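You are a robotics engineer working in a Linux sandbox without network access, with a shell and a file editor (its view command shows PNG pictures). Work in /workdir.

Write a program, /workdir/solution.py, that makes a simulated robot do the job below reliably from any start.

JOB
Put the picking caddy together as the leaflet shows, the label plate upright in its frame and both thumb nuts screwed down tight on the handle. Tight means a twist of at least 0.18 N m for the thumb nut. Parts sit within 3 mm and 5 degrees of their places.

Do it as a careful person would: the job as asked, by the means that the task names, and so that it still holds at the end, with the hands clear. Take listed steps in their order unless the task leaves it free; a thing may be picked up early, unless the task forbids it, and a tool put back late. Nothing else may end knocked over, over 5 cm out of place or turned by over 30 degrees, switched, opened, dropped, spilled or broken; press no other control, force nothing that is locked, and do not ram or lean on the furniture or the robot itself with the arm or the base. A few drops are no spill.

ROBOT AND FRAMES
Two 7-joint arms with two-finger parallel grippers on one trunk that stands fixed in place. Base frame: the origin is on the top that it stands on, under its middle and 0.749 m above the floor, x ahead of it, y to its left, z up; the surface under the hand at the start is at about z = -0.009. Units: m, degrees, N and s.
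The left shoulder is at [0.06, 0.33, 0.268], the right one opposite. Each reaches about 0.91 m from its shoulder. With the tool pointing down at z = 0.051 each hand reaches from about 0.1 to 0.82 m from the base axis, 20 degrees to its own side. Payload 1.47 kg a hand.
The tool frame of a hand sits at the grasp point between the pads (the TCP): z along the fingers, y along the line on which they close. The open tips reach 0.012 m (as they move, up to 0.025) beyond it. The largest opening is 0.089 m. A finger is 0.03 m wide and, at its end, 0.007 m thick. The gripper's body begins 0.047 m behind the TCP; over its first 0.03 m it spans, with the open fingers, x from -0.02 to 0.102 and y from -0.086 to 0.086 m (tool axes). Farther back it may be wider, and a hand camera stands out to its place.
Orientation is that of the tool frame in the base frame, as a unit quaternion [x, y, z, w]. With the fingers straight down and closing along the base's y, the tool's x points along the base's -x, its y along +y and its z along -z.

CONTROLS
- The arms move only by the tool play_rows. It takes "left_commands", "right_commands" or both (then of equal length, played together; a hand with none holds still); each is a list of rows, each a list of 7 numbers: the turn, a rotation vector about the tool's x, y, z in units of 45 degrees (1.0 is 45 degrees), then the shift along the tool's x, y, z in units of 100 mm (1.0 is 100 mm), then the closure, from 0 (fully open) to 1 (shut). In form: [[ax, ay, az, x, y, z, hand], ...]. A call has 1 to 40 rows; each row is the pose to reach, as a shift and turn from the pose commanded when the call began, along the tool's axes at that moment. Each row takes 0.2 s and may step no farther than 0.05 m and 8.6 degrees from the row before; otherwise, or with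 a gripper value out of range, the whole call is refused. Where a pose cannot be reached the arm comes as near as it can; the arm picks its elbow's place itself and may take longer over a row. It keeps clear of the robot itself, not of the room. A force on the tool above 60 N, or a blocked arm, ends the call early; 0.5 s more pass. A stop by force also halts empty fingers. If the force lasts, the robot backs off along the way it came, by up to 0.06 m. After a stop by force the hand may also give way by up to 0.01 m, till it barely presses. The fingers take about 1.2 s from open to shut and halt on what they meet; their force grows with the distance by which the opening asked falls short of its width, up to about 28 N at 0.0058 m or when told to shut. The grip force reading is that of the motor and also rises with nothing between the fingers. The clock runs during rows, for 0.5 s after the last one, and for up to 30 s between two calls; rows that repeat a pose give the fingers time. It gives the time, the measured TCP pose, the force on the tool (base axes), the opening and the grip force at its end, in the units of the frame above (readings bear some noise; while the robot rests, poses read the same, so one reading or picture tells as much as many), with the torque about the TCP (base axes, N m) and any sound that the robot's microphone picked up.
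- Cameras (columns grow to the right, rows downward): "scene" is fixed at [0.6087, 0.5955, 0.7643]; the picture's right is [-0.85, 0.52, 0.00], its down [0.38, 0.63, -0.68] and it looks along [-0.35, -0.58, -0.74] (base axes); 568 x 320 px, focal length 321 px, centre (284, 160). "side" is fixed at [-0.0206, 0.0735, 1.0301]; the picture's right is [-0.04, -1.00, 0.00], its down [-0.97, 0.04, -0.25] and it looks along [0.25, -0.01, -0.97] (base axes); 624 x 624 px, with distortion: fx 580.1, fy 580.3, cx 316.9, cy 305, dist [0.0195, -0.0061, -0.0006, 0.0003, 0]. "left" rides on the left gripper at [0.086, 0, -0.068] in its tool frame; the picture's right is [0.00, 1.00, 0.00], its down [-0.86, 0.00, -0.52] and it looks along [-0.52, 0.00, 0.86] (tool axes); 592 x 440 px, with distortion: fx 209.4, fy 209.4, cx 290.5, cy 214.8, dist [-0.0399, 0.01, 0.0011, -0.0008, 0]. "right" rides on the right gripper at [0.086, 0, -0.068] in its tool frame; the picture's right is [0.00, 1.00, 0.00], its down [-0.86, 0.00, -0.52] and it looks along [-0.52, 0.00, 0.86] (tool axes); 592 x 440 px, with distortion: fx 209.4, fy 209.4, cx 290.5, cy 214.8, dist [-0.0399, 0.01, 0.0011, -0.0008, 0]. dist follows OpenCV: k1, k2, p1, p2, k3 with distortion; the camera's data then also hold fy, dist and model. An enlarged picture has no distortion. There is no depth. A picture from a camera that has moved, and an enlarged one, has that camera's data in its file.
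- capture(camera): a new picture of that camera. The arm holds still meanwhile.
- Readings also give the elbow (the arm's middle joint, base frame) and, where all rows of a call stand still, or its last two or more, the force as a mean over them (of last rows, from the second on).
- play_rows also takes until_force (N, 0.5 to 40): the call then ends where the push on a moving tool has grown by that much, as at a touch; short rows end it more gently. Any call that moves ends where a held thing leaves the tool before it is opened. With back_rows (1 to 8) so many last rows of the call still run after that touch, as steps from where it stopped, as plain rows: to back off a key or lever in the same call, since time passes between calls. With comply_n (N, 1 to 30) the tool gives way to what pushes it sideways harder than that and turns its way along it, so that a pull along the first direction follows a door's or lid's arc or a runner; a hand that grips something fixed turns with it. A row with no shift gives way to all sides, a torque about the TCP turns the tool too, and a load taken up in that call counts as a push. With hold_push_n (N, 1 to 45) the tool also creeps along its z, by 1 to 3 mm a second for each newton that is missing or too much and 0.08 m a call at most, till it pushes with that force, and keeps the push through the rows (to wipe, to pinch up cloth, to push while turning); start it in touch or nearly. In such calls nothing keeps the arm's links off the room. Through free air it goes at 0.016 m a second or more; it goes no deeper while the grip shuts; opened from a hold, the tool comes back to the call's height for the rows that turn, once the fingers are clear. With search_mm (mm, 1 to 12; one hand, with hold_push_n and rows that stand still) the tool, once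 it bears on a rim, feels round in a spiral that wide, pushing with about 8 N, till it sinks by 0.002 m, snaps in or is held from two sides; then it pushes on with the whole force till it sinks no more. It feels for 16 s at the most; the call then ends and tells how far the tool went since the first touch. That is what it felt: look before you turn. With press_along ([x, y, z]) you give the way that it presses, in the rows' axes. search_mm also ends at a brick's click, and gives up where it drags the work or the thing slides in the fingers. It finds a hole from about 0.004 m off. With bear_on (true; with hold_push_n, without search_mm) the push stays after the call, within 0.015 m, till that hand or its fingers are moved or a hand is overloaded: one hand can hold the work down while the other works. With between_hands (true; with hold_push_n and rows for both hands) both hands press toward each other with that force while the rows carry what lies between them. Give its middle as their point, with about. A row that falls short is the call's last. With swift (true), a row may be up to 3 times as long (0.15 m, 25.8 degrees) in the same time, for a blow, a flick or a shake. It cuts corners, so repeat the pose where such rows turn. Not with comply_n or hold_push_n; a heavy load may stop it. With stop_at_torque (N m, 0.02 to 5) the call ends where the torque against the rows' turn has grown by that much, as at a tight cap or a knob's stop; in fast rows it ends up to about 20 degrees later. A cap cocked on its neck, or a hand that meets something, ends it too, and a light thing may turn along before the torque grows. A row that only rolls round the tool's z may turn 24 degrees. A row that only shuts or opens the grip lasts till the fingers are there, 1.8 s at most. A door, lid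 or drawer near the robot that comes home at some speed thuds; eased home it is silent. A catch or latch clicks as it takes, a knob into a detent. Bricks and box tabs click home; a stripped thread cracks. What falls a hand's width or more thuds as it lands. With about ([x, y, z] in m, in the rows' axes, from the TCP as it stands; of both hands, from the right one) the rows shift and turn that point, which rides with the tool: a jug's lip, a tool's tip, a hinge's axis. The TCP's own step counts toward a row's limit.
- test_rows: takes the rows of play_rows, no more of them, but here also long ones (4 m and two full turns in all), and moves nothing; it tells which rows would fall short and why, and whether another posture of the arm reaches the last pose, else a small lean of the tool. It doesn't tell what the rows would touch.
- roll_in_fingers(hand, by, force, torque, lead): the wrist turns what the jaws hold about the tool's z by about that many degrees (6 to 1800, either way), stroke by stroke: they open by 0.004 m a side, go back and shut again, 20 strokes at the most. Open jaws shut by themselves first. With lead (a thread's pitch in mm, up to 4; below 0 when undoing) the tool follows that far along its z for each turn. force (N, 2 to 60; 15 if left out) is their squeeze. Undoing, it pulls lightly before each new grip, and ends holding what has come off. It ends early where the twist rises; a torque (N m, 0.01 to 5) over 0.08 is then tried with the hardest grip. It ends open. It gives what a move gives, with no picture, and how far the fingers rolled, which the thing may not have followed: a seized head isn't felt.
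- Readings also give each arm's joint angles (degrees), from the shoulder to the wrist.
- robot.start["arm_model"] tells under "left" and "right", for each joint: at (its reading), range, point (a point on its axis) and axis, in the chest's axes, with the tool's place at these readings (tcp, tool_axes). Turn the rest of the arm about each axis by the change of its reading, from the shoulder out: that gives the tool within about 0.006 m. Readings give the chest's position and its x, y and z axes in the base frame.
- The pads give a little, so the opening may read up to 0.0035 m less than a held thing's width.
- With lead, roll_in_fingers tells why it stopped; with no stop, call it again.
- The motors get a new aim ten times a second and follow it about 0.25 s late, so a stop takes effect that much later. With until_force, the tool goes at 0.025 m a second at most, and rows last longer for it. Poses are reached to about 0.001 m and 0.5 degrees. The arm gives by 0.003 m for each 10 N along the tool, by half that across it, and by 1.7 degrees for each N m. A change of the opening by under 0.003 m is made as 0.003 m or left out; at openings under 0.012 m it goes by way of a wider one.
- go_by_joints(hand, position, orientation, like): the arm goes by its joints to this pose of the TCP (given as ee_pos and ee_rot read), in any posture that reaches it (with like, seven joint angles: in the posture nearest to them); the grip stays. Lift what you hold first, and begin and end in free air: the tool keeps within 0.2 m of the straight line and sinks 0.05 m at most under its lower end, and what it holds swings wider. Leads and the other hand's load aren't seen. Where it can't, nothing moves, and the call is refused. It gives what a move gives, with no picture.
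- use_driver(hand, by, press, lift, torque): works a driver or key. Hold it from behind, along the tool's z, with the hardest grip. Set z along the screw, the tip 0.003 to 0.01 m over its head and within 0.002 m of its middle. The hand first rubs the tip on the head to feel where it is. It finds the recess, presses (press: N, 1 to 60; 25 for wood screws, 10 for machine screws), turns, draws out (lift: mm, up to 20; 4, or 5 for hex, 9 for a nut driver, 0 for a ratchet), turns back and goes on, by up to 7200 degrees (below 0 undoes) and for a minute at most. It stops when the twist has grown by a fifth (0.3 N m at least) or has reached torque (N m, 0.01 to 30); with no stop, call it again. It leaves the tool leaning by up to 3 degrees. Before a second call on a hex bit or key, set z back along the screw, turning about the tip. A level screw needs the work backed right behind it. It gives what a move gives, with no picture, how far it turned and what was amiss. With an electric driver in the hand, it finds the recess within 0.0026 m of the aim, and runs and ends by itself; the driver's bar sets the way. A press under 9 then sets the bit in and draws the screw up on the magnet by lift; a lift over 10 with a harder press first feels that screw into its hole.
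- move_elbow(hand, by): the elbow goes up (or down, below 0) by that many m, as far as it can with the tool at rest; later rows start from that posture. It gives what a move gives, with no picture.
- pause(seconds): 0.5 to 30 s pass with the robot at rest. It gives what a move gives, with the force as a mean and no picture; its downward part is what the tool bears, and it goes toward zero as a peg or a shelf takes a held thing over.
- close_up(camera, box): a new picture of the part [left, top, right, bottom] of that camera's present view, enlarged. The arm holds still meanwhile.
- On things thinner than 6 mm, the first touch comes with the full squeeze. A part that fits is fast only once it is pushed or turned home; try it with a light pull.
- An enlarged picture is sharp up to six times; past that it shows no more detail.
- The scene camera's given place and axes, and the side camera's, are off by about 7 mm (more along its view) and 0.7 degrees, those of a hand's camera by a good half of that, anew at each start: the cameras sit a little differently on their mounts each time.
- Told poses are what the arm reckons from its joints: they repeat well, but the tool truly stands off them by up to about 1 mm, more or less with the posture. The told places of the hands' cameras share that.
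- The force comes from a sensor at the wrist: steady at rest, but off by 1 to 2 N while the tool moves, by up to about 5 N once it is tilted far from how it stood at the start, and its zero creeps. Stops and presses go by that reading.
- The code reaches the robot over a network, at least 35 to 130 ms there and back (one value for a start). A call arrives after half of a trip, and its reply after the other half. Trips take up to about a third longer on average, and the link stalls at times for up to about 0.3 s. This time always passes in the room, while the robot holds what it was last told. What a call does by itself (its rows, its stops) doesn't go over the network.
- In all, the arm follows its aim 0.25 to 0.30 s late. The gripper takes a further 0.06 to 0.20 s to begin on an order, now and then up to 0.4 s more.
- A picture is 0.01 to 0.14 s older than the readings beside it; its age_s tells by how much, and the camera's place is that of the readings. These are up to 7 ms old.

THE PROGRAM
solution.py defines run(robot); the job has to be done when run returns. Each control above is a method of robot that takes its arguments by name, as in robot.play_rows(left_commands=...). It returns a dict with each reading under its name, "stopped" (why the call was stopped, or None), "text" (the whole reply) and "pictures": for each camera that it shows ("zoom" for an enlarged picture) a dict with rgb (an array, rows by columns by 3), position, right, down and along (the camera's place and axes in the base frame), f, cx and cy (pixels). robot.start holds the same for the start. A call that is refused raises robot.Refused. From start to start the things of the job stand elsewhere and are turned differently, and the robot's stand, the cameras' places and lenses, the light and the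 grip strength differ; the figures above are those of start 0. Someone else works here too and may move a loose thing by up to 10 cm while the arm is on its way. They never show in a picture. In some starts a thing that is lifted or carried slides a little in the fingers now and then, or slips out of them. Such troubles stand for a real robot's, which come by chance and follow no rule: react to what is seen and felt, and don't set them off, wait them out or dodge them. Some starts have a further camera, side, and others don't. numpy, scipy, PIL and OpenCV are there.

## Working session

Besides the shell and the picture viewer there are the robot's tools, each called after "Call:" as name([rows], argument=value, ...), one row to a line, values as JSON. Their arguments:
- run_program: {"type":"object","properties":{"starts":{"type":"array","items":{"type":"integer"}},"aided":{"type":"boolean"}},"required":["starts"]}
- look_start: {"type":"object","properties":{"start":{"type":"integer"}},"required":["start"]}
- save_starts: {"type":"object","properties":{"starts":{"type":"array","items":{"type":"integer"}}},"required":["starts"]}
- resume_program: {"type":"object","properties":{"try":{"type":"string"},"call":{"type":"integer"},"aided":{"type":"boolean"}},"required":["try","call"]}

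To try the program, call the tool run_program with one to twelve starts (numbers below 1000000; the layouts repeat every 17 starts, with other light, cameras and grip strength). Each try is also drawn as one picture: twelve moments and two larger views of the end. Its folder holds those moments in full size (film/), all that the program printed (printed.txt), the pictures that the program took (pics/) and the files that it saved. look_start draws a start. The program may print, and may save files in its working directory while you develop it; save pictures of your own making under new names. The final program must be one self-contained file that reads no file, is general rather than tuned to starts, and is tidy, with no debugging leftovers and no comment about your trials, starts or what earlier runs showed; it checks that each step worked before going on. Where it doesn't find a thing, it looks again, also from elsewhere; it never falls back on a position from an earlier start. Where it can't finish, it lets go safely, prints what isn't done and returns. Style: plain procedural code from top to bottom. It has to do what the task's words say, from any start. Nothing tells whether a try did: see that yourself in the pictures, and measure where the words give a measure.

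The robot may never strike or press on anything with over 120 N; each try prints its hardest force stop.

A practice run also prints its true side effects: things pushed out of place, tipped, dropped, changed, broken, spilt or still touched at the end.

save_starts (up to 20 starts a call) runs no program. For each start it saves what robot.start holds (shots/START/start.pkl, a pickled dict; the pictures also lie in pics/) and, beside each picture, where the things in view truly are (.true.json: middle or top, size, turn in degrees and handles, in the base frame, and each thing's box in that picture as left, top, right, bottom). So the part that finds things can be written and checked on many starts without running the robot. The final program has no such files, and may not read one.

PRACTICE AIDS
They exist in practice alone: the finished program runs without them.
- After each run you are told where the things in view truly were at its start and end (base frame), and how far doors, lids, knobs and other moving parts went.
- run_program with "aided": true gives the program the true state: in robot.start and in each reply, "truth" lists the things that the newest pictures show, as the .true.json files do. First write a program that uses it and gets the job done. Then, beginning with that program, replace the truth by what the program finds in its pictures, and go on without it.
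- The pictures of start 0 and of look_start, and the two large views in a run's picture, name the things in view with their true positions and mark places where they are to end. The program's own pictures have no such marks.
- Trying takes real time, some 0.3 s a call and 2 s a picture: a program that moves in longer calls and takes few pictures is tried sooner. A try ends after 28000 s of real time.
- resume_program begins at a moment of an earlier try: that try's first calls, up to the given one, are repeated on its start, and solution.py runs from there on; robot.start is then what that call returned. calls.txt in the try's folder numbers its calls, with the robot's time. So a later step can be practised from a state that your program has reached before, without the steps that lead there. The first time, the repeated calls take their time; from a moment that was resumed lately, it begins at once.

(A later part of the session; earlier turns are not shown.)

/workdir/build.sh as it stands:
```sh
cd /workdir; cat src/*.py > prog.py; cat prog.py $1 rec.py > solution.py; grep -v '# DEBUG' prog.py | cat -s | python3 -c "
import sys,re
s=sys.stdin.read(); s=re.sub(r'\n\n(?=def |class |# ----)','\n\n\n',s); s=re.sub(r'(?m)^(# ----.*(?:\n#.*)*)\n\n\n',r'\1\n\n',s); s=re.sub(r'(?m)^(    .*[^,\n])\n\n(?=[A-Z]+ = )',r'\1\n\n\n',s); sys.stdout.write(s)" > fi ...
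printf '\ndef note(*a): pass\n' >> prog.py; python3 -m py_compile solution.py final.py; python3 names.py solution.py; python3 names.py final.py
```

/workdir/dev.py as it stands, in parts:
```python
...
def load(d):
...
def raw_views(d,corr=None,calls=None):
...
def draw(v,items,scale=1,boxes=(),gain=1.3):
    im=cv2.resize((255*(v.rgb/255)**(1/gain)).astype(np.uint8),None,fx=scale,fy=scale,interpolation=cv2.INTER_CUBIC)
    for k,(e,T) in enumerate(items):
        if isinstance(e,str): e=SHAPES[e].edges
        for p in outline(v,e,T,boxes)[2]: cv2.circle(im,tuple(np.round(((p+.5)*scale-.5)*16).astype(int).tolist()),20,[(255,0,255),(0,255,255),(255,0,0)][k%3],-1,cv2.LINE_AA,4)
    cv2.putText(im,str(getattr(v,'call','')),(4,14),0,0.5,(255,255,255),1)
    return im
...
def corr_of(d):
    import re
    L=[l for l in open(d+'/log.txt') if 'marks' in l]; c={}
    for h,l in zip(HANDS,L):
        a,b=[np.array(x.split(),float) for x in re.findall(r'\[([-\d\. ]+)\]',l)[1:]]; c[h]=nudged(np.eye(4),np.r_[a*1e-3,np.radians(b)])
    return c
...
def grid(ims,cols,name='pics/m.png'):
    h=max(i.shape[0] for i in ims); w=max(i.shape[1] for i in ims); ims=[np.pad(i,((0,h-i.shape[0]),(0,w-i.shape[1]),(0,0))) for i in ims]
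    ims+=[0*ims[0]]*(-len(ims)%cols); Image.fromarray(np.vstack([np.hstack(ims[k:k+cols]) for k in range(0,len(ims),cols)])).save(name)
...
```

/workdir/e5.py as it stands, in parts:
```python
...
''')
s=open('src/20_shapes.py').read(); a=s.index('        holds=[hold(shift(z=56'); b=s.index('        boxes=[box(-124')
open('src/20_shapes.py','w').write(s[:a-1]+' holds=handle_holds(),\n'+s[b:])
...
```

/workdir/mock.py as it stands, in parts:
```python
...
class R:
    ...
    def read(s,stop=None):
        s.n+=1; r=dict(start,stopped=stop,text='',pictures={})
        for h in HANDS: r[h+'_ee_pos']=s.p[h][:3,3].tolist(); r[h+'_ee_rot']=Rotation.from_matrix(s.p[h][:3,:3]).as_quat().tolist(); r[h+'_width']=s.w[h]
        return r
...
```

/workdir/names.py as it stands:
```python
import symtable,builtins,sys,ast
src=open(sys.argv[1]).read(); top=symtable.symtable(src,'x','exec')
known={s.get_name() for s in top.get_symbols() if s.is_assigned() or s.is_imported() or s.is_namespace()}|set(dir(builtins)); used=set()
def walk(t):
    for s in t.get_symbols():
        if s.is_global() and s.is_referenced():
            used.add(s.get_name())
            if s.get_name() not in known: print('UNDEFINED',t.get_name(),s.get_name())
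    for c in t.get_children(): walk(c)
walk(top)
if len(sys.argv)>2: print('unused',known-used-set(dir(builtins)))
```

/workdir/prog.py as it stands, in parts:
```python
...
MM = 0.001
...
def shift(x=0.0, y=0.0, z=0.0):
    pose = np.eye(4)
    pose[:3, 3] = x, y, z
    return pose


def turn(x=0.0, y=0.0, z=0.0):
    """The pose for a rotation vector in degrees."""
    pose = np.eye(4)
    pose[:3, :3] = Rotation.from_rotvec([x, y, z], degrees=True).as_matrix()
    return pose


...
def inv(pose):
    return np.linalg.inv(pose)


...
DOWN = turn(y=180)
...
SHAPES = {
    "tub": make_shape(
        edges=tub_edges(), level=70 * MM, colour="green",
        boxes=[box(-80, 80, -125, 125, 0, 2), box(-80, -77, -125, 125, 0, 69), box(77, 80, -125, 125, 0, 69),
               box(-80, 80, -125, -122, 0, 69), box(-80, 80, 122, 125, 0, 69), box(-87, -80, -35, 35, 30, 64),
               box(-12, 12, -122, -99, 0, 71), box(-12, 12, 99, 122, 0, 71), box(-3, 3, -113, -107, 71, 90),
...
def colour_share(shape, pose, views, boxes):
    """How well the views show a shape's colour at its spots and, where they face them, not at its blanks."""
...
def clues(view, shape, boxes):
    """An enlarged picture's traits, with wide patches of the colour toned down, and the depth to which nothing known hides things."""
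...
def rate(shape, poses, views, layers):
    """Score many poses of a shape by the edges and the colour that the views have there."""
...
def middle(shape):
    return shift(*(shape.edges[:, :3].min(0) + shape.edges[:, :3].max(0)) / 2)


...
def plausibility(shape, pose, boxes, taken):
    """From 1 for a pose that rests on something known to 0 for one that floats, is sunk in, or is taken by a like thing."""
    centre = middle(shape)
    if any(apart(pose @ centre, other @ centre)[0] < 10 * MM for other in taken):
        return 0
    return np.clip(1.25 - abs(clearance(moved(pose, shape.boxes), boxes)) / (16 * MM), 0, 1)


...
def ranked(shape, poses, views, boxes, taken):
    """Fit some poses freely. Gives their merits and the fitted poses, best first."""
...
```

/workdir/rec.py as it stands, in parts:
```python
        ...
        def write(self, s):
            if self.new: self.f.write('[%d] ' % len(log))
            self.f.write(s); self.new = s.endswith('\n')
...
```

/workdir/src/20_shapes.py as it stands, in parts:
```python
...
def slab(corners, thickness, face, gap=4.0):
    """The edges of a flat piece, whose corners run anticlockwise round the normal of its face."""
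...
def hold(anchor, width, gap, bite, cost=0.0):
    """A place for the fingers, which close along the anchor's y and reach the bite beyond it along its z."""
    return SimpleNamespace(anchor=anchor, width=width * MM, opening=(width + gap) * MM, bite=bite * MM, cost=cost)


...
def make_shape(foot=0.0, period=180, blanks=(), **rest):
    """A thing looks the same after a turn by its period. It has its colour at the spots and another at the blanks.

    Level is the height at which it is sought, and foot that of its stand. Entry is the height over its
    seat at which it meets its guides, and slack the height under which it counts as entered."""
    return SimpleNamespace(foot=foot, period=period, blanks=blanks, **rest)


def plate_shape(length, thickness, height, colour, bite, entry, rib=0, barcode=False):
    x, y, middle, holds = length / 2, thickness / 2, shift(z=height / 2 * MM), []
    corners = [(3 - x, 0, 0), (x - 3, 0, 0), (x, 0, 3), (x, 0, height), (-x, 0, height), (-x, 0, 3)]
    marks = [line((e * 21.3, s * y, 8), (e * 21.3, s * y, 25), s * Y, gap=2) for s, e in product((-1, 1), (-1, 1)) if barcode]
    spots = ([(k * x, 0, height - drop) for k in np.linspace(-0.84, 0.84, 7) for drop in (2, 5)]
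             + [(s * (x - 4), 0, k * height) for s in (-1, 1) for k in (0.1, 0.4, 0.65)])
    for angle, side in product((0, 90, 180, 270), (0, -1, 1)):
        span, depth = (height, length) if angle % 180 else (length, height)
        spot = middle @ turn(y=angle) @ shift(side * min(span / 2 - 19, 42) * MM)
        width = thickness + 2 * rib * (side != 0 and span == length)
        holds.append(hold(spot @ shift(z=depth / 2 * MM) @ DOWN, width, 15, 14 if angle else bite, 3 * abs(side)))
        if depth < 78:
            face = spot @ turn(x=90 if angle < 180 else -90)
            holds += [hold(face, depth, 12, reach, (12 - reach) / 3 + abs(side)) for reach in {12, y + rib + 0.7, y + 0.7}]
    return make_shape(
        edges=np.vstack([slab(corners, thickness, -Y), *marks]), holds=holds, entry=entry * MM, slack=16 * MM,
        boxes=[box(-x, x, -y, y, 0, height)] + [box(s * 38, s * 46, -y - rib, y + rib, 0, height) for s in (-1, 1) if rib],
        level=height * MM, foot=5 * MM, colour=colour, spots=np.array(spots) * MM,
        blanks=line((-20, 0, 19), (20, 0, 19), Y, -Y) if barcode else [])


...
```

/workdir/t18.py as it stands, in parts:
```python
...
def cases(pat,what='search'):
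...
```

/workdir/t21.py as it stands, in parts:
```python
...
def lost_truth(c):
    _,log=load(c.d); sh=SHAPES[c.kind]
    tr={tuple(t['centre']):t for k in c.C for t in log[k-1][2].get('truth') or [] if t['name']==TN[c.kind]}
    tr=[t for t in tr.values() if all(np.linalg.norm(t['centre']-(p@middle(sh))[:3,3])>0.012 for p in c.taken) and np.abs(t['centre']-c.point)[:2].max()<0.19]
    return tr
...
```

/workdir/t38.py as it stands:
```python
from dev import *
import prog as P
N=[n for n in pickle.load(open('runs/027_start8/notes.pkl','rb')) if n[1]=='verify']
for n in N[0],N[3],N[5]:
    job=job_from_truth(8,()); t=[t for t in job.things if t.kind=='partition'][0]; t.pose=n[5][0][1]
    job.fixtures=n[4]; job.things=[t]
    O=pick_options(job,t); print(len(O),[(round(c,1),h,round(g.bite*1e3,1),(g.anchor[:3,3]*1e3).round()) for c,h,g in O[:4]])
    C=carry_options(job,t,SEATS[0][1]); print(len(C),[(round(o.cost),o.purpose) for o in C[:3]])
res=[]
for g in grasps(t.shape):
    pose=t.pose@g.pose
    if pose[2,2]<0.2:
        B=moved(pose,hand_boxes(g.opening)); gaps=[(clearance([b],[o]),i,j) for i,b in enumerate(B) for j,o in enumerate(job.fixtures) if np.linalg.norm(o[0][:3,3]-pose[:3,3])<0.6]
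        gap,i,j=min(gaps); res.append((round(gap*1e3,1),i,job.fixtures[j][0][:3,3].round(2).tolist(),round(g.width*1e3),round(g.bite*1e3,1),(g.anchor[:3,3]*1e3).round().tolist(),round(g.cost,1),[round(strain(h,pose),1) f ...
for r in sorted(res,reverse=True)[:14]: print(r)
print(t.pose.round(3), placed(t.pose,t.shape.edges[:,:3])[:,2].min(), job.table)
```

```bash
cd /workdir && python3 - <<'E'
from ed import *
s=open('src/20_shapes.py').read()
a=s.index('    for angle, side in product((0, 90, 180, 270), (0, -1, 1)):'); b=s.index('    return make_shape(\n        edges=np.vstack([slab(corners, thickness, -Y)')
s=s[:a]+'''    for angle in (0, 90, 180, 270):
        span, depth = (height, length) if angle % 180 else (length, height)
        for side in (0, -1, 1, -1.6, 1.6) if span > 100 else (0, -1, 1):
            spot = middle @ turn(y=angle) @ shift(side * min(span / 2 - 19, 42) * MM)
            width = thickness + 2 * rib * (abs(side) == 1 and span == length)
            holds.append(hold(spot @ shift(z=depth / 2 * MM) @ DOWN, width, 15, 14 if angle else bite, 3 * abs(side)))
            holds += [hold(spot @ turn(x=90 if angle < 180 else -90), depth, 12, reach, (12 - reach) / 4 + abs(side))
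                      for reach in sorted({y + 0.7, y + rib + 0.7, 12}) if depth < 78]
'''+s[b:]
open('src/20_shapes.py','w').write(s)
E
time OMP_NUM_THREADS=1 python3 t38.py | sed 's/np.float64//g' | head -10
```

```text
4 [((5.4), 'left', 2.7, array([67.,  0., 34.])), ((5.8), 'right', 2.7, array([67.,  0., 34.])), ((5.9), 'right', 2.7, array([67.,  0., 34.])), ((9.3), 'left', 2.7, array([67.,  0., 34.]))]
16 [(16, 'hand'), (16, 'hand'), (17, 'hand')]
4 [((5.7), 'left', 2.7, array([67.,  0., 34.])), ((6.2), 'right', 2.7, array([67.,  0., 34.])), ((6.4), 'right', 2.7, array([67.,  0., 34.])), ((9.5), 'left', 2.7, array([67.,  0., 34.]))]
16 [(16, 'hand'), (17, 'hand'), (17, 'hand')]
8 [((4.8), 'left', 2.7, array([67.,  0., 34.])), ((5.2), 'right', 2.7, array([67.,  0., 34.])), ((5.3), 'right', 2.7, array([67.,  0., 34.])), ((5.9), 'left', 2.7, array([-67.,   0.,  34.]))]
32 [(15, 'hand'), (16, 'hand'), (16, 'hand')]
((3.4), 5, [0.34, -0.27, 0.0], 67, 2.7, [67.0, 0.0, 34.0], 3.9, [(0.0), (0.6)])
((3.4), 0, [0.34, -0.27, 0.0], 67, 2.7, [67.0, 0.0, 34.0], 3.9, [(3.8), (0.4)])
((1.2), 5, [0.0, 0.0, -0.05], 67, 2.7, [-67.0, 0.0, 34.0], 3.9, [(0.0), (0.8)])
((1.2), 0, [0.0, 0.0, -0.05], 67, 2.7, [-67.0, 0.0, 34.0], 3.9, [(3.3), (0.0)])
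real	0m21.699s
user	0m21.377s
sys	0m0.129s
```

```bash
cd /workdir && sh build.sh && OMP_NUM_THREADS=1 python3 mock.py 5 partition nut | tail -2; sh build.sh x2.py
```

```text
The caddy is put together.
calls 447 pics 164 rows 2179 cpu 36
```

Call:
run_program(starts=[8,14,3,4,7,9,11,12,13,15], aided=true)

```text
start 8: the program ran to its end; ended at 3008 s after 1546 calls; force stops 0; side effects: none; picture: runs/028_start8/film.png
truly, at the start (base frame, m): long partition middle [0.395, -0.21, 0.038], turned -88.0 degrees; short divider middle [0.329, 0.408, 0.036], turned 2.0 degrees; short divider middle [0.331, 0.358, 0.036], turned 2.0 degrees; short divider middle [0.333, 0.308, 0.036], turned 2.0 degrees; short divider middle [0.335, 0.258, 0.036], turned 2.0 degrees; label plate middle [0.223, 0.308, 0.029], turned -88.0 degrees; carry handle middle [0.34, -0.269, 0.031], turned -78.0 degrees; thumb nut middle [0.128, -0.211, 0.007], turned -8.0 degrees; thumb nut middle [0.053, -0.218, 0.007], turned 62.0 degrees; leaflet middle [0.507, 0.118, 0.132], turned -89.0 degrees; caddy tub middle [0.28, 0.061, 0.044], turned -88.0 degrees
truly, at the end (base frame, m): long partition middle [0.35, -0.174, 0.023], turned -93.0 degrees; short divider middle [0.329, 0.408, 0.036], turned 2.0 degrees; short divider middle [0.331, 0.358, 0.036], turned 2.0 degrees; short divider middle [0.333, 0.308, 0.036], turned 2.0 degrees; short divider middle [0.335, 0.258, 0.036], turned 2.0 degrees; label plate middle [0.223, 0.308, 0.029], turned -88.0 degrees; carry handle middle [0.324, -0.272, 0.031], turned -70.0 degrees; thumb nut middle [0.128, -0.211, 0.007], turned -8.0 degrees; thumb nut middle [0.053, -0.218, 0.007], turned 62.0 degrees
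solution.py:572: RuntimeWarning: divide by zero encountered in divide
  dx, dy = dx - x * dz / z, dy - y * dz / z
solution.py:574: RuntimeWarning: invalid value encountered in divide
  dx, dy = dx / length, dy / length
[1546] Not done: partition, divider, divider, divider, divider, label, handle, nut, nut

start 14: the program ran to its end; ended at 2212 s after 1332 calls; force stops 0; side effects: none; picture: runs/028_start14/film.png
truly, at the start (base frame, m): long partition middle [0.423, -0.251, 0.036], turned -83.0 degrees; short divider middle [0.309, 0.36, 0.034], turned 7.0 degrees; short divider middle [0.315, 0.31, 0.034], turned 7.0 degrees; short divider middle [0.321, 0.261, 0.034], turned 7.0 degrees; short divider middle [0.327, 0.211, 0.034], turned 7.0 degrees; label plate middle [0.211, 0.253, 0.027], turned -83.0 degrees; carry handle middle [0.322, -0.406, 0.029], turned 13.0 degrees; thumb nut middle [0.558, -0.265, 0.005], turned -39.0 degrees; thumb nut middle [0.28, -0.262, 0.005], turned 135.0 degrees; leaflet middle [0.582, 0.013, 0.13], turned -91.0 degrees; caddy tub middle [0.287, 0.01, 0.042], turned -83.0 degrees
truly, at the end (base frame, m): long partition middle [0.292, 0.01, 0.035], turned -83.0 degrees; short divider middle [0.248, 0.047, 0.033], turned 7.0 degrees; short divider middle [0.326, 0.057, 0.033], turned 7.0 degrees; short divider middle [0.259, -0.037, 0.033], turned -173.0 degrees; short divider middle [0.336, -0.027, 0.033], turned 7.0 degrees; label plate middle [0.21, -0.001, 0.056], turned 97.0 degrees; carry handle middle [0.292, 0.01, 0.101], turned -83.0 degrees; thumb nut middle [0.305, -0.099, 0.083], turned 120.0 degrees; thumb nut middle [0.278, 0.119, 0.083], turned 73.0 degrees
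[1332] The caddy is put together.

start 3: the program ran to its end; ended at 1567 s after 871 calls; force stops 0; side effects: none; picture: runs/028_start3/film.png
truly, at the start (base frame, m): long partition middle [0.372, -0.123, 0.031], turned -93.0 degrees; short divider middle [0.364, 0.498, 0.03], turned -3.0 degrees; short divider middle [0.361, 0.448, 0.03], turned -3.0 degrees; short divider middle [0.359, 0.398, 0.03], turned -3.0 degrees; short divider middle [0.356, 0.348, 0.03], turned -3.0 degrees; label plate middle [0.249, 0.409, 0.023], turned -93.0 degrees; carry handle middle [0.192, -0.012, 0.025], turned 170.0 degrees; thumb nut middle [0.423, 0.195, 0.001], turned 19.0 degrees; thumb nut middle [0.127, -0.205, 0.001], turned -101.0 degrees; leaflet middle [0.599, 0.186, 0.125], turned -106.0 degrees; caddy tub middle [0.283, 0.157, 0.038], turned -93.0 degrees
truly, at the end (base frame, m): long partition middle [0.287, 0.157, 0.03], turned -93.0 degrees; short divider middle [0.279, 0.344, -0.006], turned -15.0 degrees; short divider middle [0.328, 0.197, 0.029], turned -2.0 degrees; short divider middle [0.246, 0.116, 0.029], turned -3.0 degrees; short divider middle [0.324, 0.113, 0.029], turned -2.0 degrees; label plate middle [0.204, 0.16, 0.052], turned 87.0 degrees; carry handle middle [0.287, 0.157, 0.097], turned -93.0 degrees; thumb nut middle [0.292, 0.267, 0.079], turned 23.0 degrees; thumb nut middle [0.282, 0.047, 0.079], turned 109.0 degrees
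[871] The caddy is put together.

start 4: the program ran to its end; ended at 1446 s after 876 calls; force stops 0; side effects: none; picture: runs/028_start4/film.png
truly, at the start (base frame, m): long partition middle [0.333, -0.226, 0.033], turned -96.0 degrees; short divider middle [0.358, 0.395, 0.031], turned -6.0 degrees; short divider middle [0.353, 0.345, 0.031], turned -6.0 degrees; short divider middle [0.348, 0.296, 0.031], turned -6.0 degrees; short divider middle [0.342, 0.246, 0.031], turned -6.0 degrees; label plate middle [0.239, 0.312, 0.024], turned -96.0 degrees; carry handle middle [0.043, -0.174, 0.026], turned 170.0 degrees; thumb nut middle [0.13, 0.114, 0.002], turned 0.0 degrees; thumb nut middle [0.398, -0.196, 0.002], turned 155.0 degrees; caddy tub middle [0.259, 0.059, 0.039], turned -96.0 degrees; leaflet middle [0.593, -0.036, 0.127], turned -89.0 degrees
truly, at the end (base frame, m): long partition middle [0.263, 0.058, 0.032], turned -96.0 degrees; short divider middle [0.228, 0.104, 0.03], turned -6.0 degrees; short divider middle [0.307, 0.096, 0.03], turned 174.0 degrees; short divider middle [0.22, 0.02, 0.03], turned -6.0 degrees; short divider middle [0.298, 0.013, 0.03], turned -6.0 degrees; label plate middle [0.181, 0.068, 0.053], turned -96.0 degrees; carry handle middle [0.263, 0.059, 0.098], turned 84.0 degrees; thumb nut middle [0.255, 0.14, 0.014], turned 172.0 degrees; thumb nut middle [0.251, -0.051, 0.08], turned 70.0 degrees
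[876] The caddy is put together.

start 7: the program ran to its end; ended at 1743 s after 970 calls; force stops 0; side effects: none; picture: runs/028_start7/film.png
truly, at the start (base frame, m): long partition middle [0.352, -0.106, 0.034], turned -94.0 degrees; short divider middle [0.357, 0.515, 0.033], turned -4.0 degrees; short divider middle [0.353, 0.465, 0.033], turned -4.0 degrees; short divider middle [0.35, 0.415, 0.033], turned -4.0 degrees; short divider middle [0.346, 0.365, 0.033], turned -4.0 degrees; label plate middle [0.24, 0.428, 0.026], turned -94.0 degrees; carry handle middle [0.165, -0.21, 0.028], turned 150.0 degrees; thumb nut middle [0.316, -0.013, 0.004], turned -92.0 degrees; thumb nut middle [0.146, -0.038, 0.004], turned -170.0 degrees; leaflet middle [0.572, 0.146, 0.128], turned -98.0 degrees
truly, at the end (base frame, m): long partition middle [0.273, 0.175, 0.033], turned -94.0 degrees; short divider middle [0.276, 0.342, 0.008], turned -4.0 degrees; short divider middle [0.316, 0.215, 0.032], turned 176.0 degrees; short divider middle [0.231, 0.135, 0.032], turned 176.0 degrees; short divider middle [0.31, 0.131, 0.032], turned 176.0 degrees; label plate middle [0.191, 0.18, 0.055], turned 86.0 degrees; carry handle middle [0.273, 0.176, 0.1], turned -94.0 degrees; thumb nut middle [0.28, 0.285, 0.082], turned -159.0 degrees; thumb nut middle [0.265, 0.065, 0.082], turned 150.0 degrees
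[970] The caddy is put together.

start 9: the program ran to its end; ended at 1755 s after 1184 calls; force stops 0; side effects: none; picture: runs/028_start9/film.png
truly, at the start (base frame, m): long partition middle [0.355, -0.365, 0.035], turned -97.0 degrees; short divider middle [0.387, 0.255, 0.033], turned -7.0 degrees; short divider middle [0.381, 0.205, 0.033], turned -7.0 degrees; short divider middle [0.375, 0.156, 0.033], turned -7.0 degrees; short divider middle [0.37, 0.106, 0.033], turned -7.0 degrees; label plate middle [0.267, 0.173, 0.026], turned -97.0 degrees; carry handle middle [0.468, -0.438, 0.028], turned -100.0 degrees; thumb nut middle [0.118, -0.266, 0.004], turned -7.0 degrees; thumb nut middle [0.293, -0.315, 0.004], turned 172.0 degrees; leaflet middle [0.63, -0.074, 0.129], turned -107.0 degrees; caddy tub middle [0.284, -0.08, 0.041], turned -97.0 degrees
truly, at the end (base frame, m): long partition middle [0.288, -0.081, 0.034], turned 83.0 degrees; short divider middle [0.253, -0.035, 0.032], turned 172.0 degrees; short divider middle [0.332, -0.043, 0.032], turned 173.0 degrees; short divider middle [0.244, -0.118, 0.032], turned -8.0 degrees; short divider middle [0.322, -0.127, 0.032], turned 173.0 degrees; label plate middle [0.206, -0.071, 0.055], turned -97.0 degrees; carry handle middle [0.288, -0.081, 0.1], turned 83.0 degrees; thumb nut middle [0.301, 0.029, 0.082], turned -76.0 degrees; thumb nut middle [0.274, -0.189, 0.082], turned -165.0 degrees
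[1184] The caddy is put together.

start 11: the program ran to its end; ended at 1722 s after 969 calls; force stops 0; side effects: none; picture: runs/028_start11/film.png
truly, at the start (base frame, m): long partition middle [0.37, -0.293, 0.035], turned -94.0 degrees; short divider middle [0.375, 0.328, 0.034], turned -4.0 degrees; short divider middle [0.371, 0.278, 0.034], turned -4.0 degrees; short divider middle [0.368, 0.229, 0.034], turned -4.0 degrees; short divider middle [0.364, 0.179, 0.034], turned -4.0 degrees; label plate middle [0.259, 0.241, 0.027], turned -94.0 degrees; carry handle middle [0.187, -0.312, 0.029], turned -82.0 degrees; thumb nut middle [0.127, -0.021, 0.005], turned -97.0 degrees; thumb nut middle [0.526, -0.231, 0.005], turned 143.0 degrees; caddy tub middle [0.287, -0.011, 0.042], turned -94.0 degrees; leaflet middle [0.626, 0.022, 0.13], turned -89.0 degrees
truly, at the end (base frame, m): long partition middle [0.292, -0.012, 0.034], turned -94.0 degrees; short divider middle [0.255, 0.032, 0.033], turned -4.0 degrees; short divider middle [0.334, 0.027, 0.033], turned -4.0 degrees; short divider middle [0.25, -0.052, 0.033], turned 176.0 degrees; short divider middle [0.328, -0.057, 0.033], turned 176.0 degrees; label plate middle [0.21, -0.007, 0.056], turned 86.0 degrees; carry handle middle [0.292, -0.011, 0.101], turned 86.0 degrees; thumb nut middle [0.299, 0.098, 0.083], turned 154.0 degrees; thumb nut middle [0.284, -0.122, 0.083], turned -118.0 degrees
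[969] The caddy is put together.

start 12: the program ran to its end; ended at 204 s after 113 calls; force stops 0; side effects: none; picture: runs/028_start12/film.png
truly, at the start (base frame, m): long partition middle [0.416, -0.54, 0.033], turned -84.0 degrees; short divider middle [0.316, 0.073, 0.031], turned 6.0 degrees; short divider middle [0.321, 0.023, 0.031], turned 6.0 degrees; short divider middle [0.325, -0.026, 0.031], turned 6.0 degrees; short divider middle [0.33, -0.076, 0.031], turned 6.0 degrees; label plate middle [0.215, -0.032, 0.024], turned -84.0 degrees; carry handle middle [0.179, -0.569, 0.026], turned 115.0 degrees; thumb nut middle [0.468, -0.448, 0.002], turned -85.0 degrees; thumb nut middle [0.376, -0.6, 0.002], turned -138.0 degrees; leaflet middle [0.621, -0.283, 0.127], turned -75.0 degrees; caddy tub middle [0.286, -0.276, 0.039], turned -84.0 degrees
truly, at the end (base frame, m): long partition middle [0.289, -0.269, 0.005], turned 67.0 degrees; short divider middle [0.316, 0.073, 0.031], turned 6.0 degrees; short divider middle [0.321, 0.023, 0.031], turned 6.0 degrees; short divider middle [0.325, -0.026, 0.031], turned 6.0 degrees; short divider middle [0.33, -0.076, 0.031], turned 6.0 degrees; label plate middle [0.215, -0.032, 0.024], turned -84.0 degrees; carry handle middle [0.179, -0.569, 0.026], turned 115.0 degrees; thumb nut middle [0.468, -0.448, 0.002], turned -85.0 degrees; thumb nut middle [0.376, -0.6, 0.002], turned -138.0 degrees
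[113] Not done: partition, divider, divider, divider, divider, label, handle, nut, nut

start 13: the program ran to its end; ended at 1649 s after 900 calls; force stops 0; side effects: none; picture: runs/028_start13/film.png
truly, at the start (base frame, m): long partition middle [0.423, -0.225, 0.03], turned -84.0 degrees; short divider middle [0.32, 0.388, 0.029], turned 6.0 degrees; short divider middle [0.325, 0.338, 0.029], turned 6.0 degrees; short divider middle [0.33, 0.289, 0.029], turned 6.0 degrees; short divider middle [0.335, 0.239, 0.029], turned 6.0 degrees; label plate middle [0.22, 0.282, 0.022], turned -84.0 degrees; carry handle middle [0.354, -0.272, 0.024], turned -101.0 degrees; thumb nut middle [0.169, -0.28, 0.0], turned -168.0 degrees; thumb nut middle [0.228, -0.226, 0.0], turned 64.0 degrees; leaflet middle [0.548, 0.201, 0.124], turned -70.0 degrees; caddy tub middle [0.292, 0.038, 0.037], turned -84.0 degrees
truly, at the end (base frame, m): long partition middle [0.297, 0.038, 0.029], turned -84.0 degrees; short divider middle [0.253, 0.076, 0.028], turned -174.0 degrees; short divider middle [0.332, 0.084, 0.028], turned 6.0 degrees; short divider middle [0.262, -0.008, 0.028], turned -174.0 degrees; short divider middle [0.341, 0.0, 0.028], turned 6.0 degrees; label plate middle [0.215, 0.029, 0.051], turned 96.0 degrees; carry handle middle [0.296, 0.038, 0.095], turned -84.0 degrees; thumb nut middle [0.308, -0.071, 0.077], turned 75.0 degrees; thumb nut middle [0.285, 0.148, 0.077], turned 26.0 degrees
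[900] The caddy is put together.

start 15: the program ran to its end; ended at 2724 s after 1507 calls; force stops 0; side effects: none; picture: runs/028_start15/film.png
truly, at the start (base frame, m): long partition middle [0.378, -0.083, 0.032], turned -85.0 degrees; short divider middle [0.283, 0.531, 0.031], turned 5.0 degrees; short divider middle [0.288, 0.481, 0.031], turned 5.0 degrees; short divider middle [0.292, 0.431, 0.031], turned 5.0 degrees; short divider middle [0.296, 0.381, 0.031], turned 5.0 degrees; label plate middle [0.182, 0.426, 0.024], turned -85.0 degrees; carry handle middle [0.109, -0.12, 0.026], turned -83.0 degrees; thumb nut middle [0.116, 0.093, 0.002], turned 46.0 degrees; thumb nut middle [0.304, -0.044, 0.002], turned 77.0 degrees; leaflet middle [0.553, 0.154, 0.126], turned -81.0 degrees; caddy tub middle [0.25, 0.181, 0.039], turned -85.0 degrees
truly, at the end (base frame, m): long partition middle [0.254, 0.181, 0.031], turned -85.0 degrees; short divider middle [0.211, 0.22, 0.03], turned -175.0 degrees; short divider middle [0.29, 0.226, 0.03], turned 4.0 degrees; short divider middle [0.218, 0.136, 0.03], turned -175.0 degrees; short divider middle [0.297, 0.142, 0.03], turned 4.0 degrees; label plate middle [0.173, 0.174, 0.053], turned -85.0 degrees; carry handle middle [0.254, 0.18, 0.098], turned 95.0 degrees; thumb nut middle [0.245, 0.291, 0.08], turned 68.0 degrees; thumb nut middle [0.263, 0.071, 0.08], turned -108.0 degrees
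[1507] The caddy is put together.
```

```bash
cd /workdir && sh build.sh; python3 tb.py 028 700
```

```text
== 028_start3 done 8 calls 871
  divi: 140@Lseat0 DROPsv=(0.45,0.43,-0.01)t90/0.70 183@Lhand12p 206@Rseat0 DONE
  divi: 273@Lseat0 DROPsv=(0.28,0.34,-0.01)t90/0.65 [313] No hand can get at the divider. FAILED
  labe: 317@Lseat2 DROPsv=(0.25,0.35,-0.00)t90/0.60 362@Lhand20p 385@Rseat3 DONE
  nut: 525@Rtable8 DROPsv=(0.22,-0.16,-0.00)t178/0.59 570@Rtable22 591@Rtable13 613@Rseat0 646@Rseat0 671@Lseat1 DONE
  nut: 692@Lseat0 DROPsv=(0.29,0.36,0.00)t179/0.57 739@Ltable25 768@Rtable14 788@Rseat0 827@Lseat1 851@Lseat0 DONE
== 028_start4 done 8 calls 876
  part: 69@Rseat0 H?0.2/0.95 DONE
  divi: 110@Lseat0 DROPsv=(0.30,0.01,0.08)t33/0.67 153@Lseat1f DONE
  divi: 217@Lseat0 DROPsv=(0.49,0.30,-0.00)t90/0.67 260@Lhand14p 283@Rseat0 DONE
  hand: 396@Rseat7 DROPsv=(0.05,-0.10,0.01)t95/0.58 444@Rhand13 471@Lseat0 DONE
  nut: 512@Lseat0 SLIPsv=(0.30,-0.14,0.00)t2/0.62 554@Lseat0 584@Lseat0 607@Lseat0 DONE
  nut: 628@Lseat0 DROPs*13 [872] The nut is nowhere to be seen. FAILED
== 028_start7 done 8 calls 970
  part: 67@Rseat0 DROPsv=(0.34,-0.04,0.04)t9/0.64 115@Lseat0 DONE
  divi: 154@Lseat0 DROPsv=(0.41,0.30,-0.00)t90/0.61 197@Lhand17p 220@Rseat4f DONE
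  divi: 261@Lseat0 DROPsv=(0.42,0.34,-0.00)t90/0.60 304@Lhand20p 327@Rseat4 DONE
  divi: 366@Lseat0 DROPsv=(0.35,0.44,0.02)t90/0.67 409@Lhand11p 431@Rseat1 DONE
  divi: 470@Lseat1 DROPsv=(0.28,0.34,0.01)t69/0.72 [511] No hand can get at the divider. FAILED
  hand: 597@Rseat4 DROPsv=(0.28,0.16,0.09)t12/0.53 644@Rseat0 DONE
  nut: 681@Rseat0 DROPsv=(0.25,-0.09,0.00)t0/0.69 724@Rseat0 755@Rseat0 781@Lseat0 DONE
  nut: 802@Lseat1 DROPsv=(0.44,0.04,0.01)t90/0.46 847@Rtable26b 875@Ltable14 896@Lseat1 927@Lseat1 950@Lseat2 DONE
== 028_start8 done 0 calls 1546
  part: 68@Rseat0 DROPs*13=(0.51,-0.06,-0.00)t92/0.40 346@NUDGEs*13=(0.40,0.04,0.03)t152/0.34 649@NUDGEs*13=(0.42,0.28,0.03)t24/0.36 964@Lseat10 par?0.21/0.61 <it is not where it was>s*13=(0.40,0.14,0.03)t149/0.38 1261@NUDGEs*13=(0.41,0.24,0.03)t26/0.32 [1544] No hand can get at the partition. FAILED
   [1546] Not done: partition, divider, divider, divider, divider, label, handle, nut, nut
== 028_start9 done 9 calls 1184
  divi: 107@Rseat0 DROPsv=(0.42,-0.00,0.01)t88/0.78 150@Rhand18p 173@Lseat4 DONE
  divi: 207@Lseat0 DROPsv=(0.49,0.04,-0.00)t90/0.73 253@Rhand14p 276@Lseat0 DONE
  divi: 309@Lseat0 DROPsv=(0.47,-0.09,-0.00)t90/0.68 355@Rhand19p 378@Lseat4 DONE
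  divi: 415@Lseat0 DROPsv=(0.39,0.26,0.03)t0/0.67 459@Lseat0 DONE
   789@NUDGEsv=(0.15,-0.30,0.00)t2/0.54 961@Rtable14 DROPsvsvsv=(0.23,-0.24,0.01)t91/0.47 1060@Rtable22 1086@Ltable13 1107@Lseat0f 1141@Lseat0 1164@Lseat1 DONE
== 028_start11 done 9 calls 969
  divi: 109@Rseat0 DROPsv=(0.48,-0.06,-0.00)t90/0.70 155@Lhand14p 178@Rseat1 DONE
  divi: 216@Lseat0 DROPsv=(0.40,0.23,0.03)t8/0.66 259@Lseat0 SLIPsv=(0.41,0.03,0.01)t70/0.71 301@Lhand11p 324@Rseat1 DONE
  labe: 424@Rseat1 DROPsv=(0.21,0.18,-0.00)t90/0.63 489@Rhand15p 511@Lseat1 DONE
  hand: 549@Rseat6 DROPsv=(0.21,-0.24,0.01)t95/0.56 600@Lhand13 631@Rseat0f DONE
  nut: 675@Rseat0 nut?0.02/0.25 <it is not where it was>sv=(0.54,-0.31,0.00)t0/0.67 713@Rseat0 DROPsv=(0.39,-0.14,0.00)t0/0.65 758@Rseat0 794@Lseat0 817@Lseat0 DONE
  nut: 838@Ltable6 DROPsv=(0.16,-0.16,0.00)t0/0.62 895@Lseat1 926@Lseat0 949@Lseat0 DONE
== 028_start12 done 0 calls 113
  part: 68@Rseat0 DROPsv=(0.29,-0.27,0.00)t90/0.66 [111] No hand can get at the partition. FAILED
   [113] Not done: partition, divider, divider, divider, divider, label, handle, nut, nut
== 028_start13 done 9 calls 900
  part: 69@Rseat0 DROPsv=(0.29,0.04,0.03)t0/0.53 DONE
  divi: 147@Lseat0 DROPsv=(0.44,0.10,-0.01)t90/0.59 190@Lhand18p 213@Rseat4 H?0.38/0.3f H?0.48/0.37f <it does not go in> 251@Rhand19 264@Lhand10 288@Rseat1 DONE
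  divi: 325@Lseat0 FORCE@346 DONE
  divi: 357@Lseat0 DROPsv=(0.33,0.39,0.03)t3/0.54 400@Lseat0 DONE
  labe: 431@Lseat4 SLIPsv=(0.27,0.27,-0.01)t89/0.48 476@Rhand14p SLIPsv=(0.43,-0.10,-0.01)t90/0.72 521@Rhand14p 544@Lseat1 DONE
  hand: 580@Rseat0 DROPsv=(0.38,-0.18,0.02)t0/0.65 628@Lseat0 DONE
  nut: 697@Rtable9 DROPsv=(0.43,-0.16,-0.00)t1/0.68 741@Rseat0 773@Rseat0 796@Rseat0 DONE
== 028_start14 done 9 calls 1332
  divi: 108@Rseat0 DROPsv=(0.44,-0.04,0.01)t99/0.70 151@Rhand13p 176@Lseat0 DONE
  divi: 210@Lseat0 DROPsv=(0.41,0.29,-0.00)t90/0.59 253@Lhand14p SLIPsv=(0.40,0.29,-0.00)t90/0.70 295@Lhand18p 318@Rseat4 DONE
  divi: 357@Lseat0 DROPsv=(0.34,0.26,0.02)t90/0.65 400@Lhand13p 423@Rseat1 DONE
  labe: 493@Lseat3 DROPs*13=(0.15,0.27,-0.00)t91/0.40 804@NUDGEsv=(0.15,0.18,-0.00)t90/0.62 907@Rhand18p 934@Lseat1f DONE
  hand: 973@Rseat0 DROPsv=(0.27,-0.01,0.08)t98/0.64 1019@Rhand11 1045@Lseat0 DONE
  nut: 1088@Rseat0 DROPsv=(0.54,-0.29,0.00)t0/0.60 1131@Rseat0 1162@Rseat0 1188@Lseat0 DONE
  nut: 1209@Lseat0 DROPsv=(0.44,-0.14,0.01)t1/0.59 1252@Lseat0f 1286@Lseat0 1312@Rseat0 DONE
== 028_start15 done 9 calls 1507
  part: 66@Rseat0 DROPsv=(0.38,-0.03,0.01)t90/0.62 114@Lhand12p 141@Rseat1 DONE
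  divi: 216@Lseat0 DROPsv=(0.40,0.09,-0.00)t90/0.65 262@Rhand14p div?0.56/0.08 <it is not where it was>sv=(0.39,0.08,-0.01)t90/0.62 302@Lhand14p SLIPsv=(0.34,-0.28,-0.00)t90/0.60 347@Rhand13p 370@Lseat1 DONE
  divi: 436@Lseat2 DROPs*13=(0.14,0.51,0.03)t90/0.43 748@Lhand12 773@Rseat1 DONE
  labe: 811@Lseat4 DROPsv=(0.14,0.43,-0.01)t90/0.52 875@NUDGEsv=(0.12,0.52,-0.00)t90/0.54 915@Lhand20p 939@Rseat5 DONE
  hand: 976@Rseat1 DROPsv=(0.21,0.17,0.07)t93/0.73 1044@Rhand11 1070@Lseat0 DONE
  nut: 1111@Lseat0 DROPsv=(0.17,0.04,0.00)t179/0.63 1154@Ltable29 1178@Rtable26b 1205@Ltable14 nut?0.53/0.34 1226@Lseat0 1255@Lseat0 1278@Lseat0 DONE
  nut: 1299@Lseat3 DROPsv=(0.10,0.18,0.00)t180/0.57 1344@Ltable30 1374@Rtable20 1394@Rtable14 1415@Rseat1 1451@Rseat3 1476@Rseat3 DONE
  b
```

```bash
cd /workdir && grep -n -A8 '^\[34[0-9]\]' runs/028_start13/log.txt | cut -c1-220 | head -16; sed -n '/DROP/,$p' runs/028_start8/log.txt | cut -c1-150 | head -14; python3 - <<'E'
from dev import *
ims=[]
for d,kind,pick in (('028_start8','search',lambda N:N[0]),('028_start3','verify',lambda N:[n for n in N if n[0]<=313][-1]),('028_start7','verify',lambda N:[n for n in N if n[0]<=511][-1])):
    d='runs/'+d; n=pick([n for n in pickle.load(open(d+'/notes.pkl','rb')) if n[1]==kind]); V=raw_views(d,corr_of(d),set(n[3]))
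    ims+=[draw(v,[(n[2],n[-1][0][1])],0.8) for v in V[:3]]
grid(ims,3)
E
```

```text
89:[341]   refit tub  3 [-0.2  1.3  0. ] [0.  0.  0.2] 0.46 0.9
90:[343]   refit divider held 2 [-0.  -0.3  0. ] [ 0. -0.  0.] 0.49 0.49
91:[344]   spy hover [ 1.4  0.4 10.4] tilt 0 in tub [ 41.4  40.4 116.9]
92:[345]   down [ 0.1 -0.7 74. ] [1.1, 0.1, 0.4] [-0.01, 0.16, 0.0]
93:[346]    play  63.3 0.3 [-4.1, 1.3, 13.2] 0.0027 []
94:[346]   press [ 0.6 -0.9 10.7] [-4.1, 1.3, 13.2]
95:[348]    play  3.7 0.1 [1.1, -0.1, 0.9] 0.0181 []
96-[353]   refit divider  2 [-0.  -0.1 -1.2] [-0.   0.  -0.1] 0.86 0.88
97-[354]   spy in [ 1.8  0.4 -2.1] tilt 0 in tub [41.5 41.4 36.9]
98-[354] DONE divider
99-[357]  plan divider left seat0.0 [  0.27  12.61   0.06 173.2    0.    -0.  ] [  0.32 -53.03   0.06 239.1   -0.    -0.  ] 1 0.003 [ 0.  0. 64.]
100-[365]   refit divider  2 [-0.8 -0.3 -0.8] [ 0.  0. -0.] 0.72 0.91
101-[367]   gripped 0.0027 [1.7, 0.2, 0.7] [-0.1  0.2 -0.2]
102-[370]    DROP 2 16
103-[371] Setback with the divider: it slipped out of the fingers
[83]    DROP 2 15
[84] Setback with the partition: it slipped out of the fingers
[97]   search [ 0.39 -0.18 -0.  ] 4 [0.4, 0.35, 0.3]
[109]   verify [ 0.513 -0.058 -0.   ] 4 [0.39, 0.38]
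[121]   search [ 0.36 -0.25 -0.  ] 4 [0.4, 0.39, 0.3]
[133]   verify [ 0.513 -0.058  0.001] 4 [0.4, 0.38]
[145]   search [ 0.36  0.   -0.  ] 4 [0.3, 0.27, 0.26]
[158]   search [ 0.62 -0.25 -0.  ] 4 [0.34, 0.34, 0.25]
[170]   verify [ 0.542 -0.06   0.014] 4 [0.16, 0.13]
[182]   search [ 0.62  0.   -0.  ] 4 [0.21, 0.21, 0.2]
[194]   search [ 0.1  -0.25 -0.  ] 4 [0.32, 0.31, 0.3]
[207]   search [ 0.36 -0.5  -0.  ] 4 [0.34, 0.31, 0.31]
[219]   verify [ 0.518 -0.637  0.03 ] 4 [0.06, 0.06]
[232]   search [ 0.1  0.  -0. ] 4 [0.38, 0.36, 0.36]
```

View /workdir/pics/m.png

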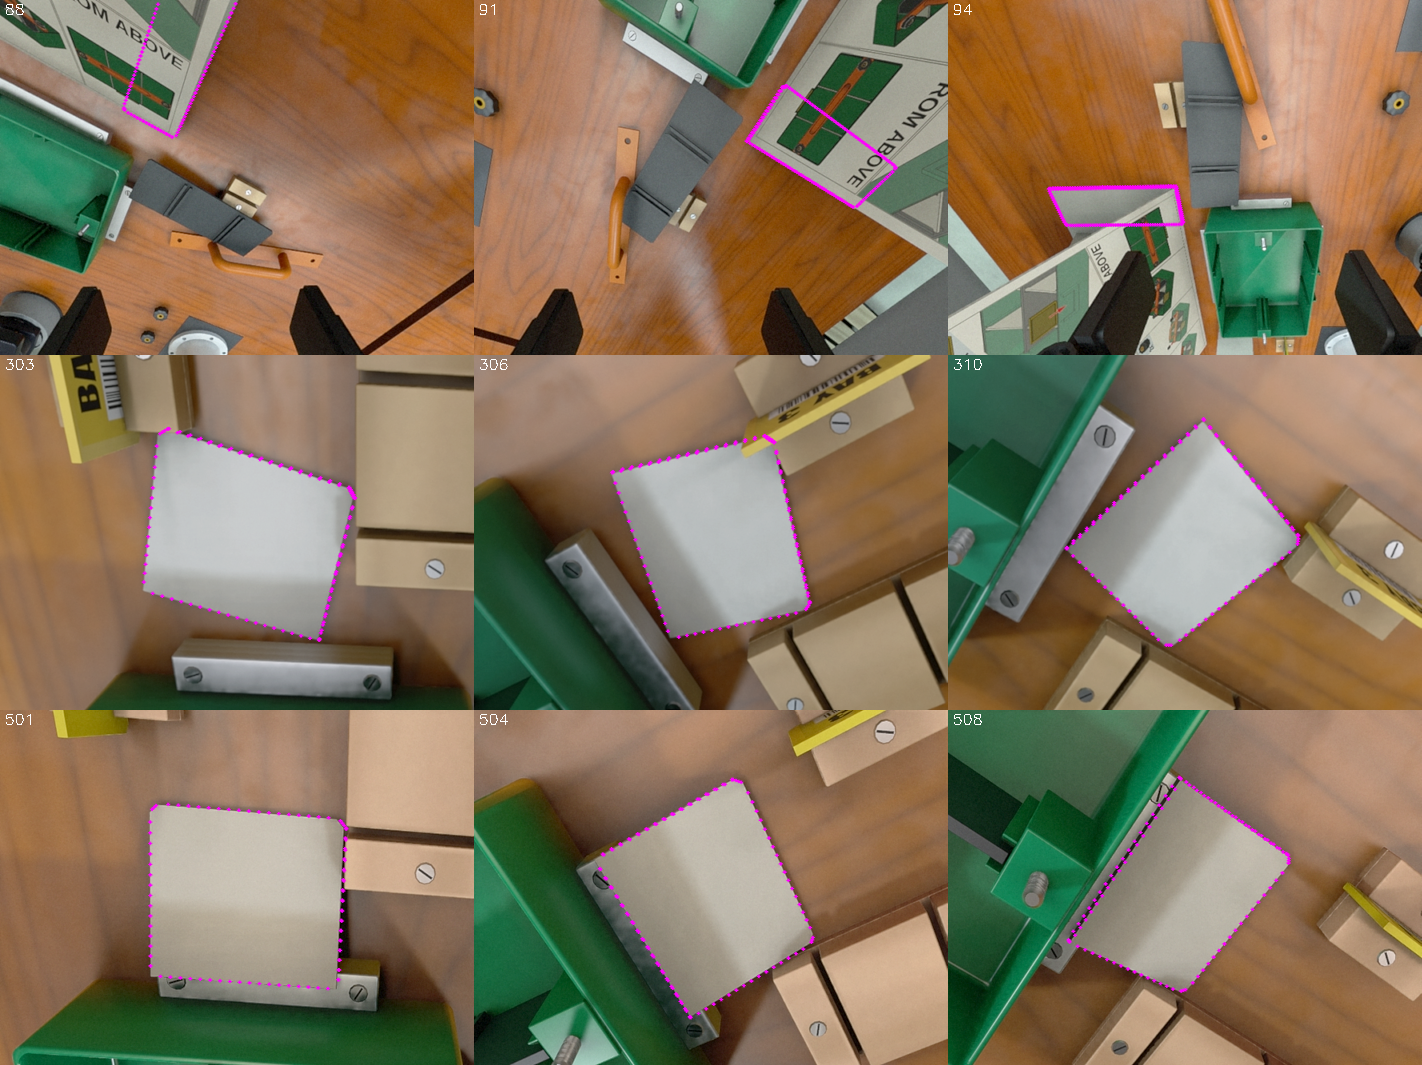

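```bash
cd /workdir && cat t21.py; cat > t39.py <<'E'
from t21 import *
C=[c for c in cases('028_start8')][:2]+[c for c in cases('027_start8')][:3]
sh=SHAPES['partition']
good=[n for n in pickle.load(open('runs/027_start8/notes.pkl','rb')) if n[1]=='verify'][3][5][0][1]
for c in C:
    V=raw_views(c.d,corr_of(c.d),c.C); tr=lost_truth(c)
    p=good.copy(); p[:3,3]+=tr[0]['centre']-(p@middle(sh))[:3,3]
    rng=np.random.default_rng(0)
    R=ranked(sh,[p@middle(sh)@turn(*rng.normal(0,5,3))@inv(middle(sh)) for _ in range(12)],V,c.boxes,c.taken); m,p=R[0]
    print(c.d,c.call,tr[0]['centre'],tr[0]['tilt'],'true merit %.2f'%m,(p@middle(sh))[:3,3],'plaus %.2f share %.2f'%(plausibility(sh,p,c.boxes,c.taken),colour_share(sh,p,V,c.boxes)),'found %.2f'%c.likely[0][0])
    F=[clues(v,sh,c.boxes) for v in V]
    for blur in 8,4,3,1.5:
        L=[np.dstack([cv2.GaussianBlur(l,(0,0),blur)*np.float32([blur,blur,2])/2,d]) for l,d in F]
        print('  ',blur,rate(sh,np.array([p]+[q for _,q in c.likely[:6]]),V,L).round(2))
E
OMP_NUM_THREADS=1 python3 t39.py
```

```text
from t18 import *
def lost_truth(c):
    _,log=load(c.d); sh=SHAPES[c.kind]
    tr={tuple(t['centre']):t for k in c.C for t in log[k-1][2].get('truth') or [] if t['name']==TN[c.kind]}
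    tr=[t for t in tr.values() if all(np.linalg.norm(t['centre']-(p@middle(sh))[:3,3])>0.012 for p in c.taken) and np.abs(t['centre']-c.point)[:2].max()<0.19]
    return tr
if __name__=='__main__':
  out=[]; part=int(sys.argv[1]); seen=set()
  for i,c in enumerate(cases('017*')):
    tr=lost_truth(c); key=(c.d,c.kind,tuple(tuple(np.round(t['centre'],2)) for t in tr),bool(tr) or i%3)
    if key in seen: continue
    seen.add(key)
    if len(seen)%2!=part: continue
    V=raw_views(c.d,corr_of(c.d),c.C); sh=SHAPES[c.kind]; prog.CANDIDATES.clear()
    L=find_fallen(sh,V,c.point,0.18,c.boxes,c.taken); R=[]
    for p,s in zip(L,list(prog.CANDIDATES)):
        q,sup=fit(sh.edges,p,V,leeway(5,5,5,8,8,8),c.boxes,pivot=middle(sh))
        R.append(SimpleNamespace(rate=s,sup=sup,share=colour_share(sh,q,V,c.boxes),vis=sum(len(outline(v,sh.edges,q,c.boxes)[0]) for v in V)/len(V)/len(sh.edges),gap=clearance(moved(q,sh.boxes),c.boxes),pose=q,first=p,
           err=min([np.linalg.norm((q@middle(sh))[:3,3]-t['centre'])*1e3 for t in tr]+[999])))
    c.R=R; c.tr=tr; out.append(c)
  pickle.dump(out,open('f%d.pkl'%part,'wb'))
runs/028_start8 97 [0.35, -0.174, 0.023] 105 true merit 0.08 [ 0.3509 -0.1741  0.0255] plaus 0.71 share 0.68 found 0.40
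   8 [0.24 0.5  0.3  0.33 0.42 0.28 0.52]
   4 [0.18 0.51 0.32 0.34 0.36 0.29 0.53]
   3 [0.15 0.5  0.32 0.32 0.33 0.29 0.52]
   1.5 [0.11 0.41 0.27 0.26 0.24 0.24 0.45]
runs/028_start8 121 [0.35, -0.174, 0.023] 105 true merit 0.06 [ 0.3507 -0.1758  0.0231] plaus 0.64 share 0.60 found 0.40
   8 [0.24 0.57 0.36 0.55 0.49 0.54 0.53]
   4 [0.17 0.59 0.37 0.48 0.41 0.53 0.44]
   3 [0.14 0.57 0.36 0.43 0.37 0.52 0.4 ]
   1.5 [0.11 0.46 0.29 0.31 0.27 0.44 0.29]
runs/027_start8 97 [0.355, -0.181, 0.019] 109 true merit 0.52 [ 0.3551 -0.1813  0.0179] plaus 0.71 share 0.98 found 0.51
   8 [0.52 0.59 0.5  0.49 0.5  0.31 0.43]
   4 [0.57 0.63 0.52 0.39 0.49 0.34 0.42]
   3 [0.57 0.62 0.51 0.35 0.47 0.34 0.4 ]
   1.5 [0.49 0.51 0.41 0.27 0.39 0.28 0.31]
runs/027_start8 133 [0.355, -0.183, 0.019] 109 true merit 0.48 [ 0.3559 -0.1833  0.0179] plaus 0.69 share 0.98 found 0.47
   8 [0.52 0.55 0.52 0.61 0.33 0.38 0.34]
   4 [0.56 0.57 0.56 0.63 0.36 0.4  0.35]
   3 [0.56 0.56 0.56 0.62 0.35 0.39 0.34]
   1.5 [0.47 0.46 0.47 0.51 0.3  0.33 0.28]
runs/027_start8 158 [0.355, -0.183, 0.019] 109 true merit 0.45 [ 0.3559 -0.1832  0.0183] plaus 0.69 share 0.95 found 0.44
   8 [0.55 0.65 0.38 0.46 0.62 0.63 0.46]
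   4 [0.58 0.65 0.38 0.41 0.61 0.6  0.44]
   3 [0.56 0.63 0.37 0.38 0.57 0.56 0.41]
   1.5 [0.46 0.5  0.3  0.28 0.42 0.43 0.33]
```

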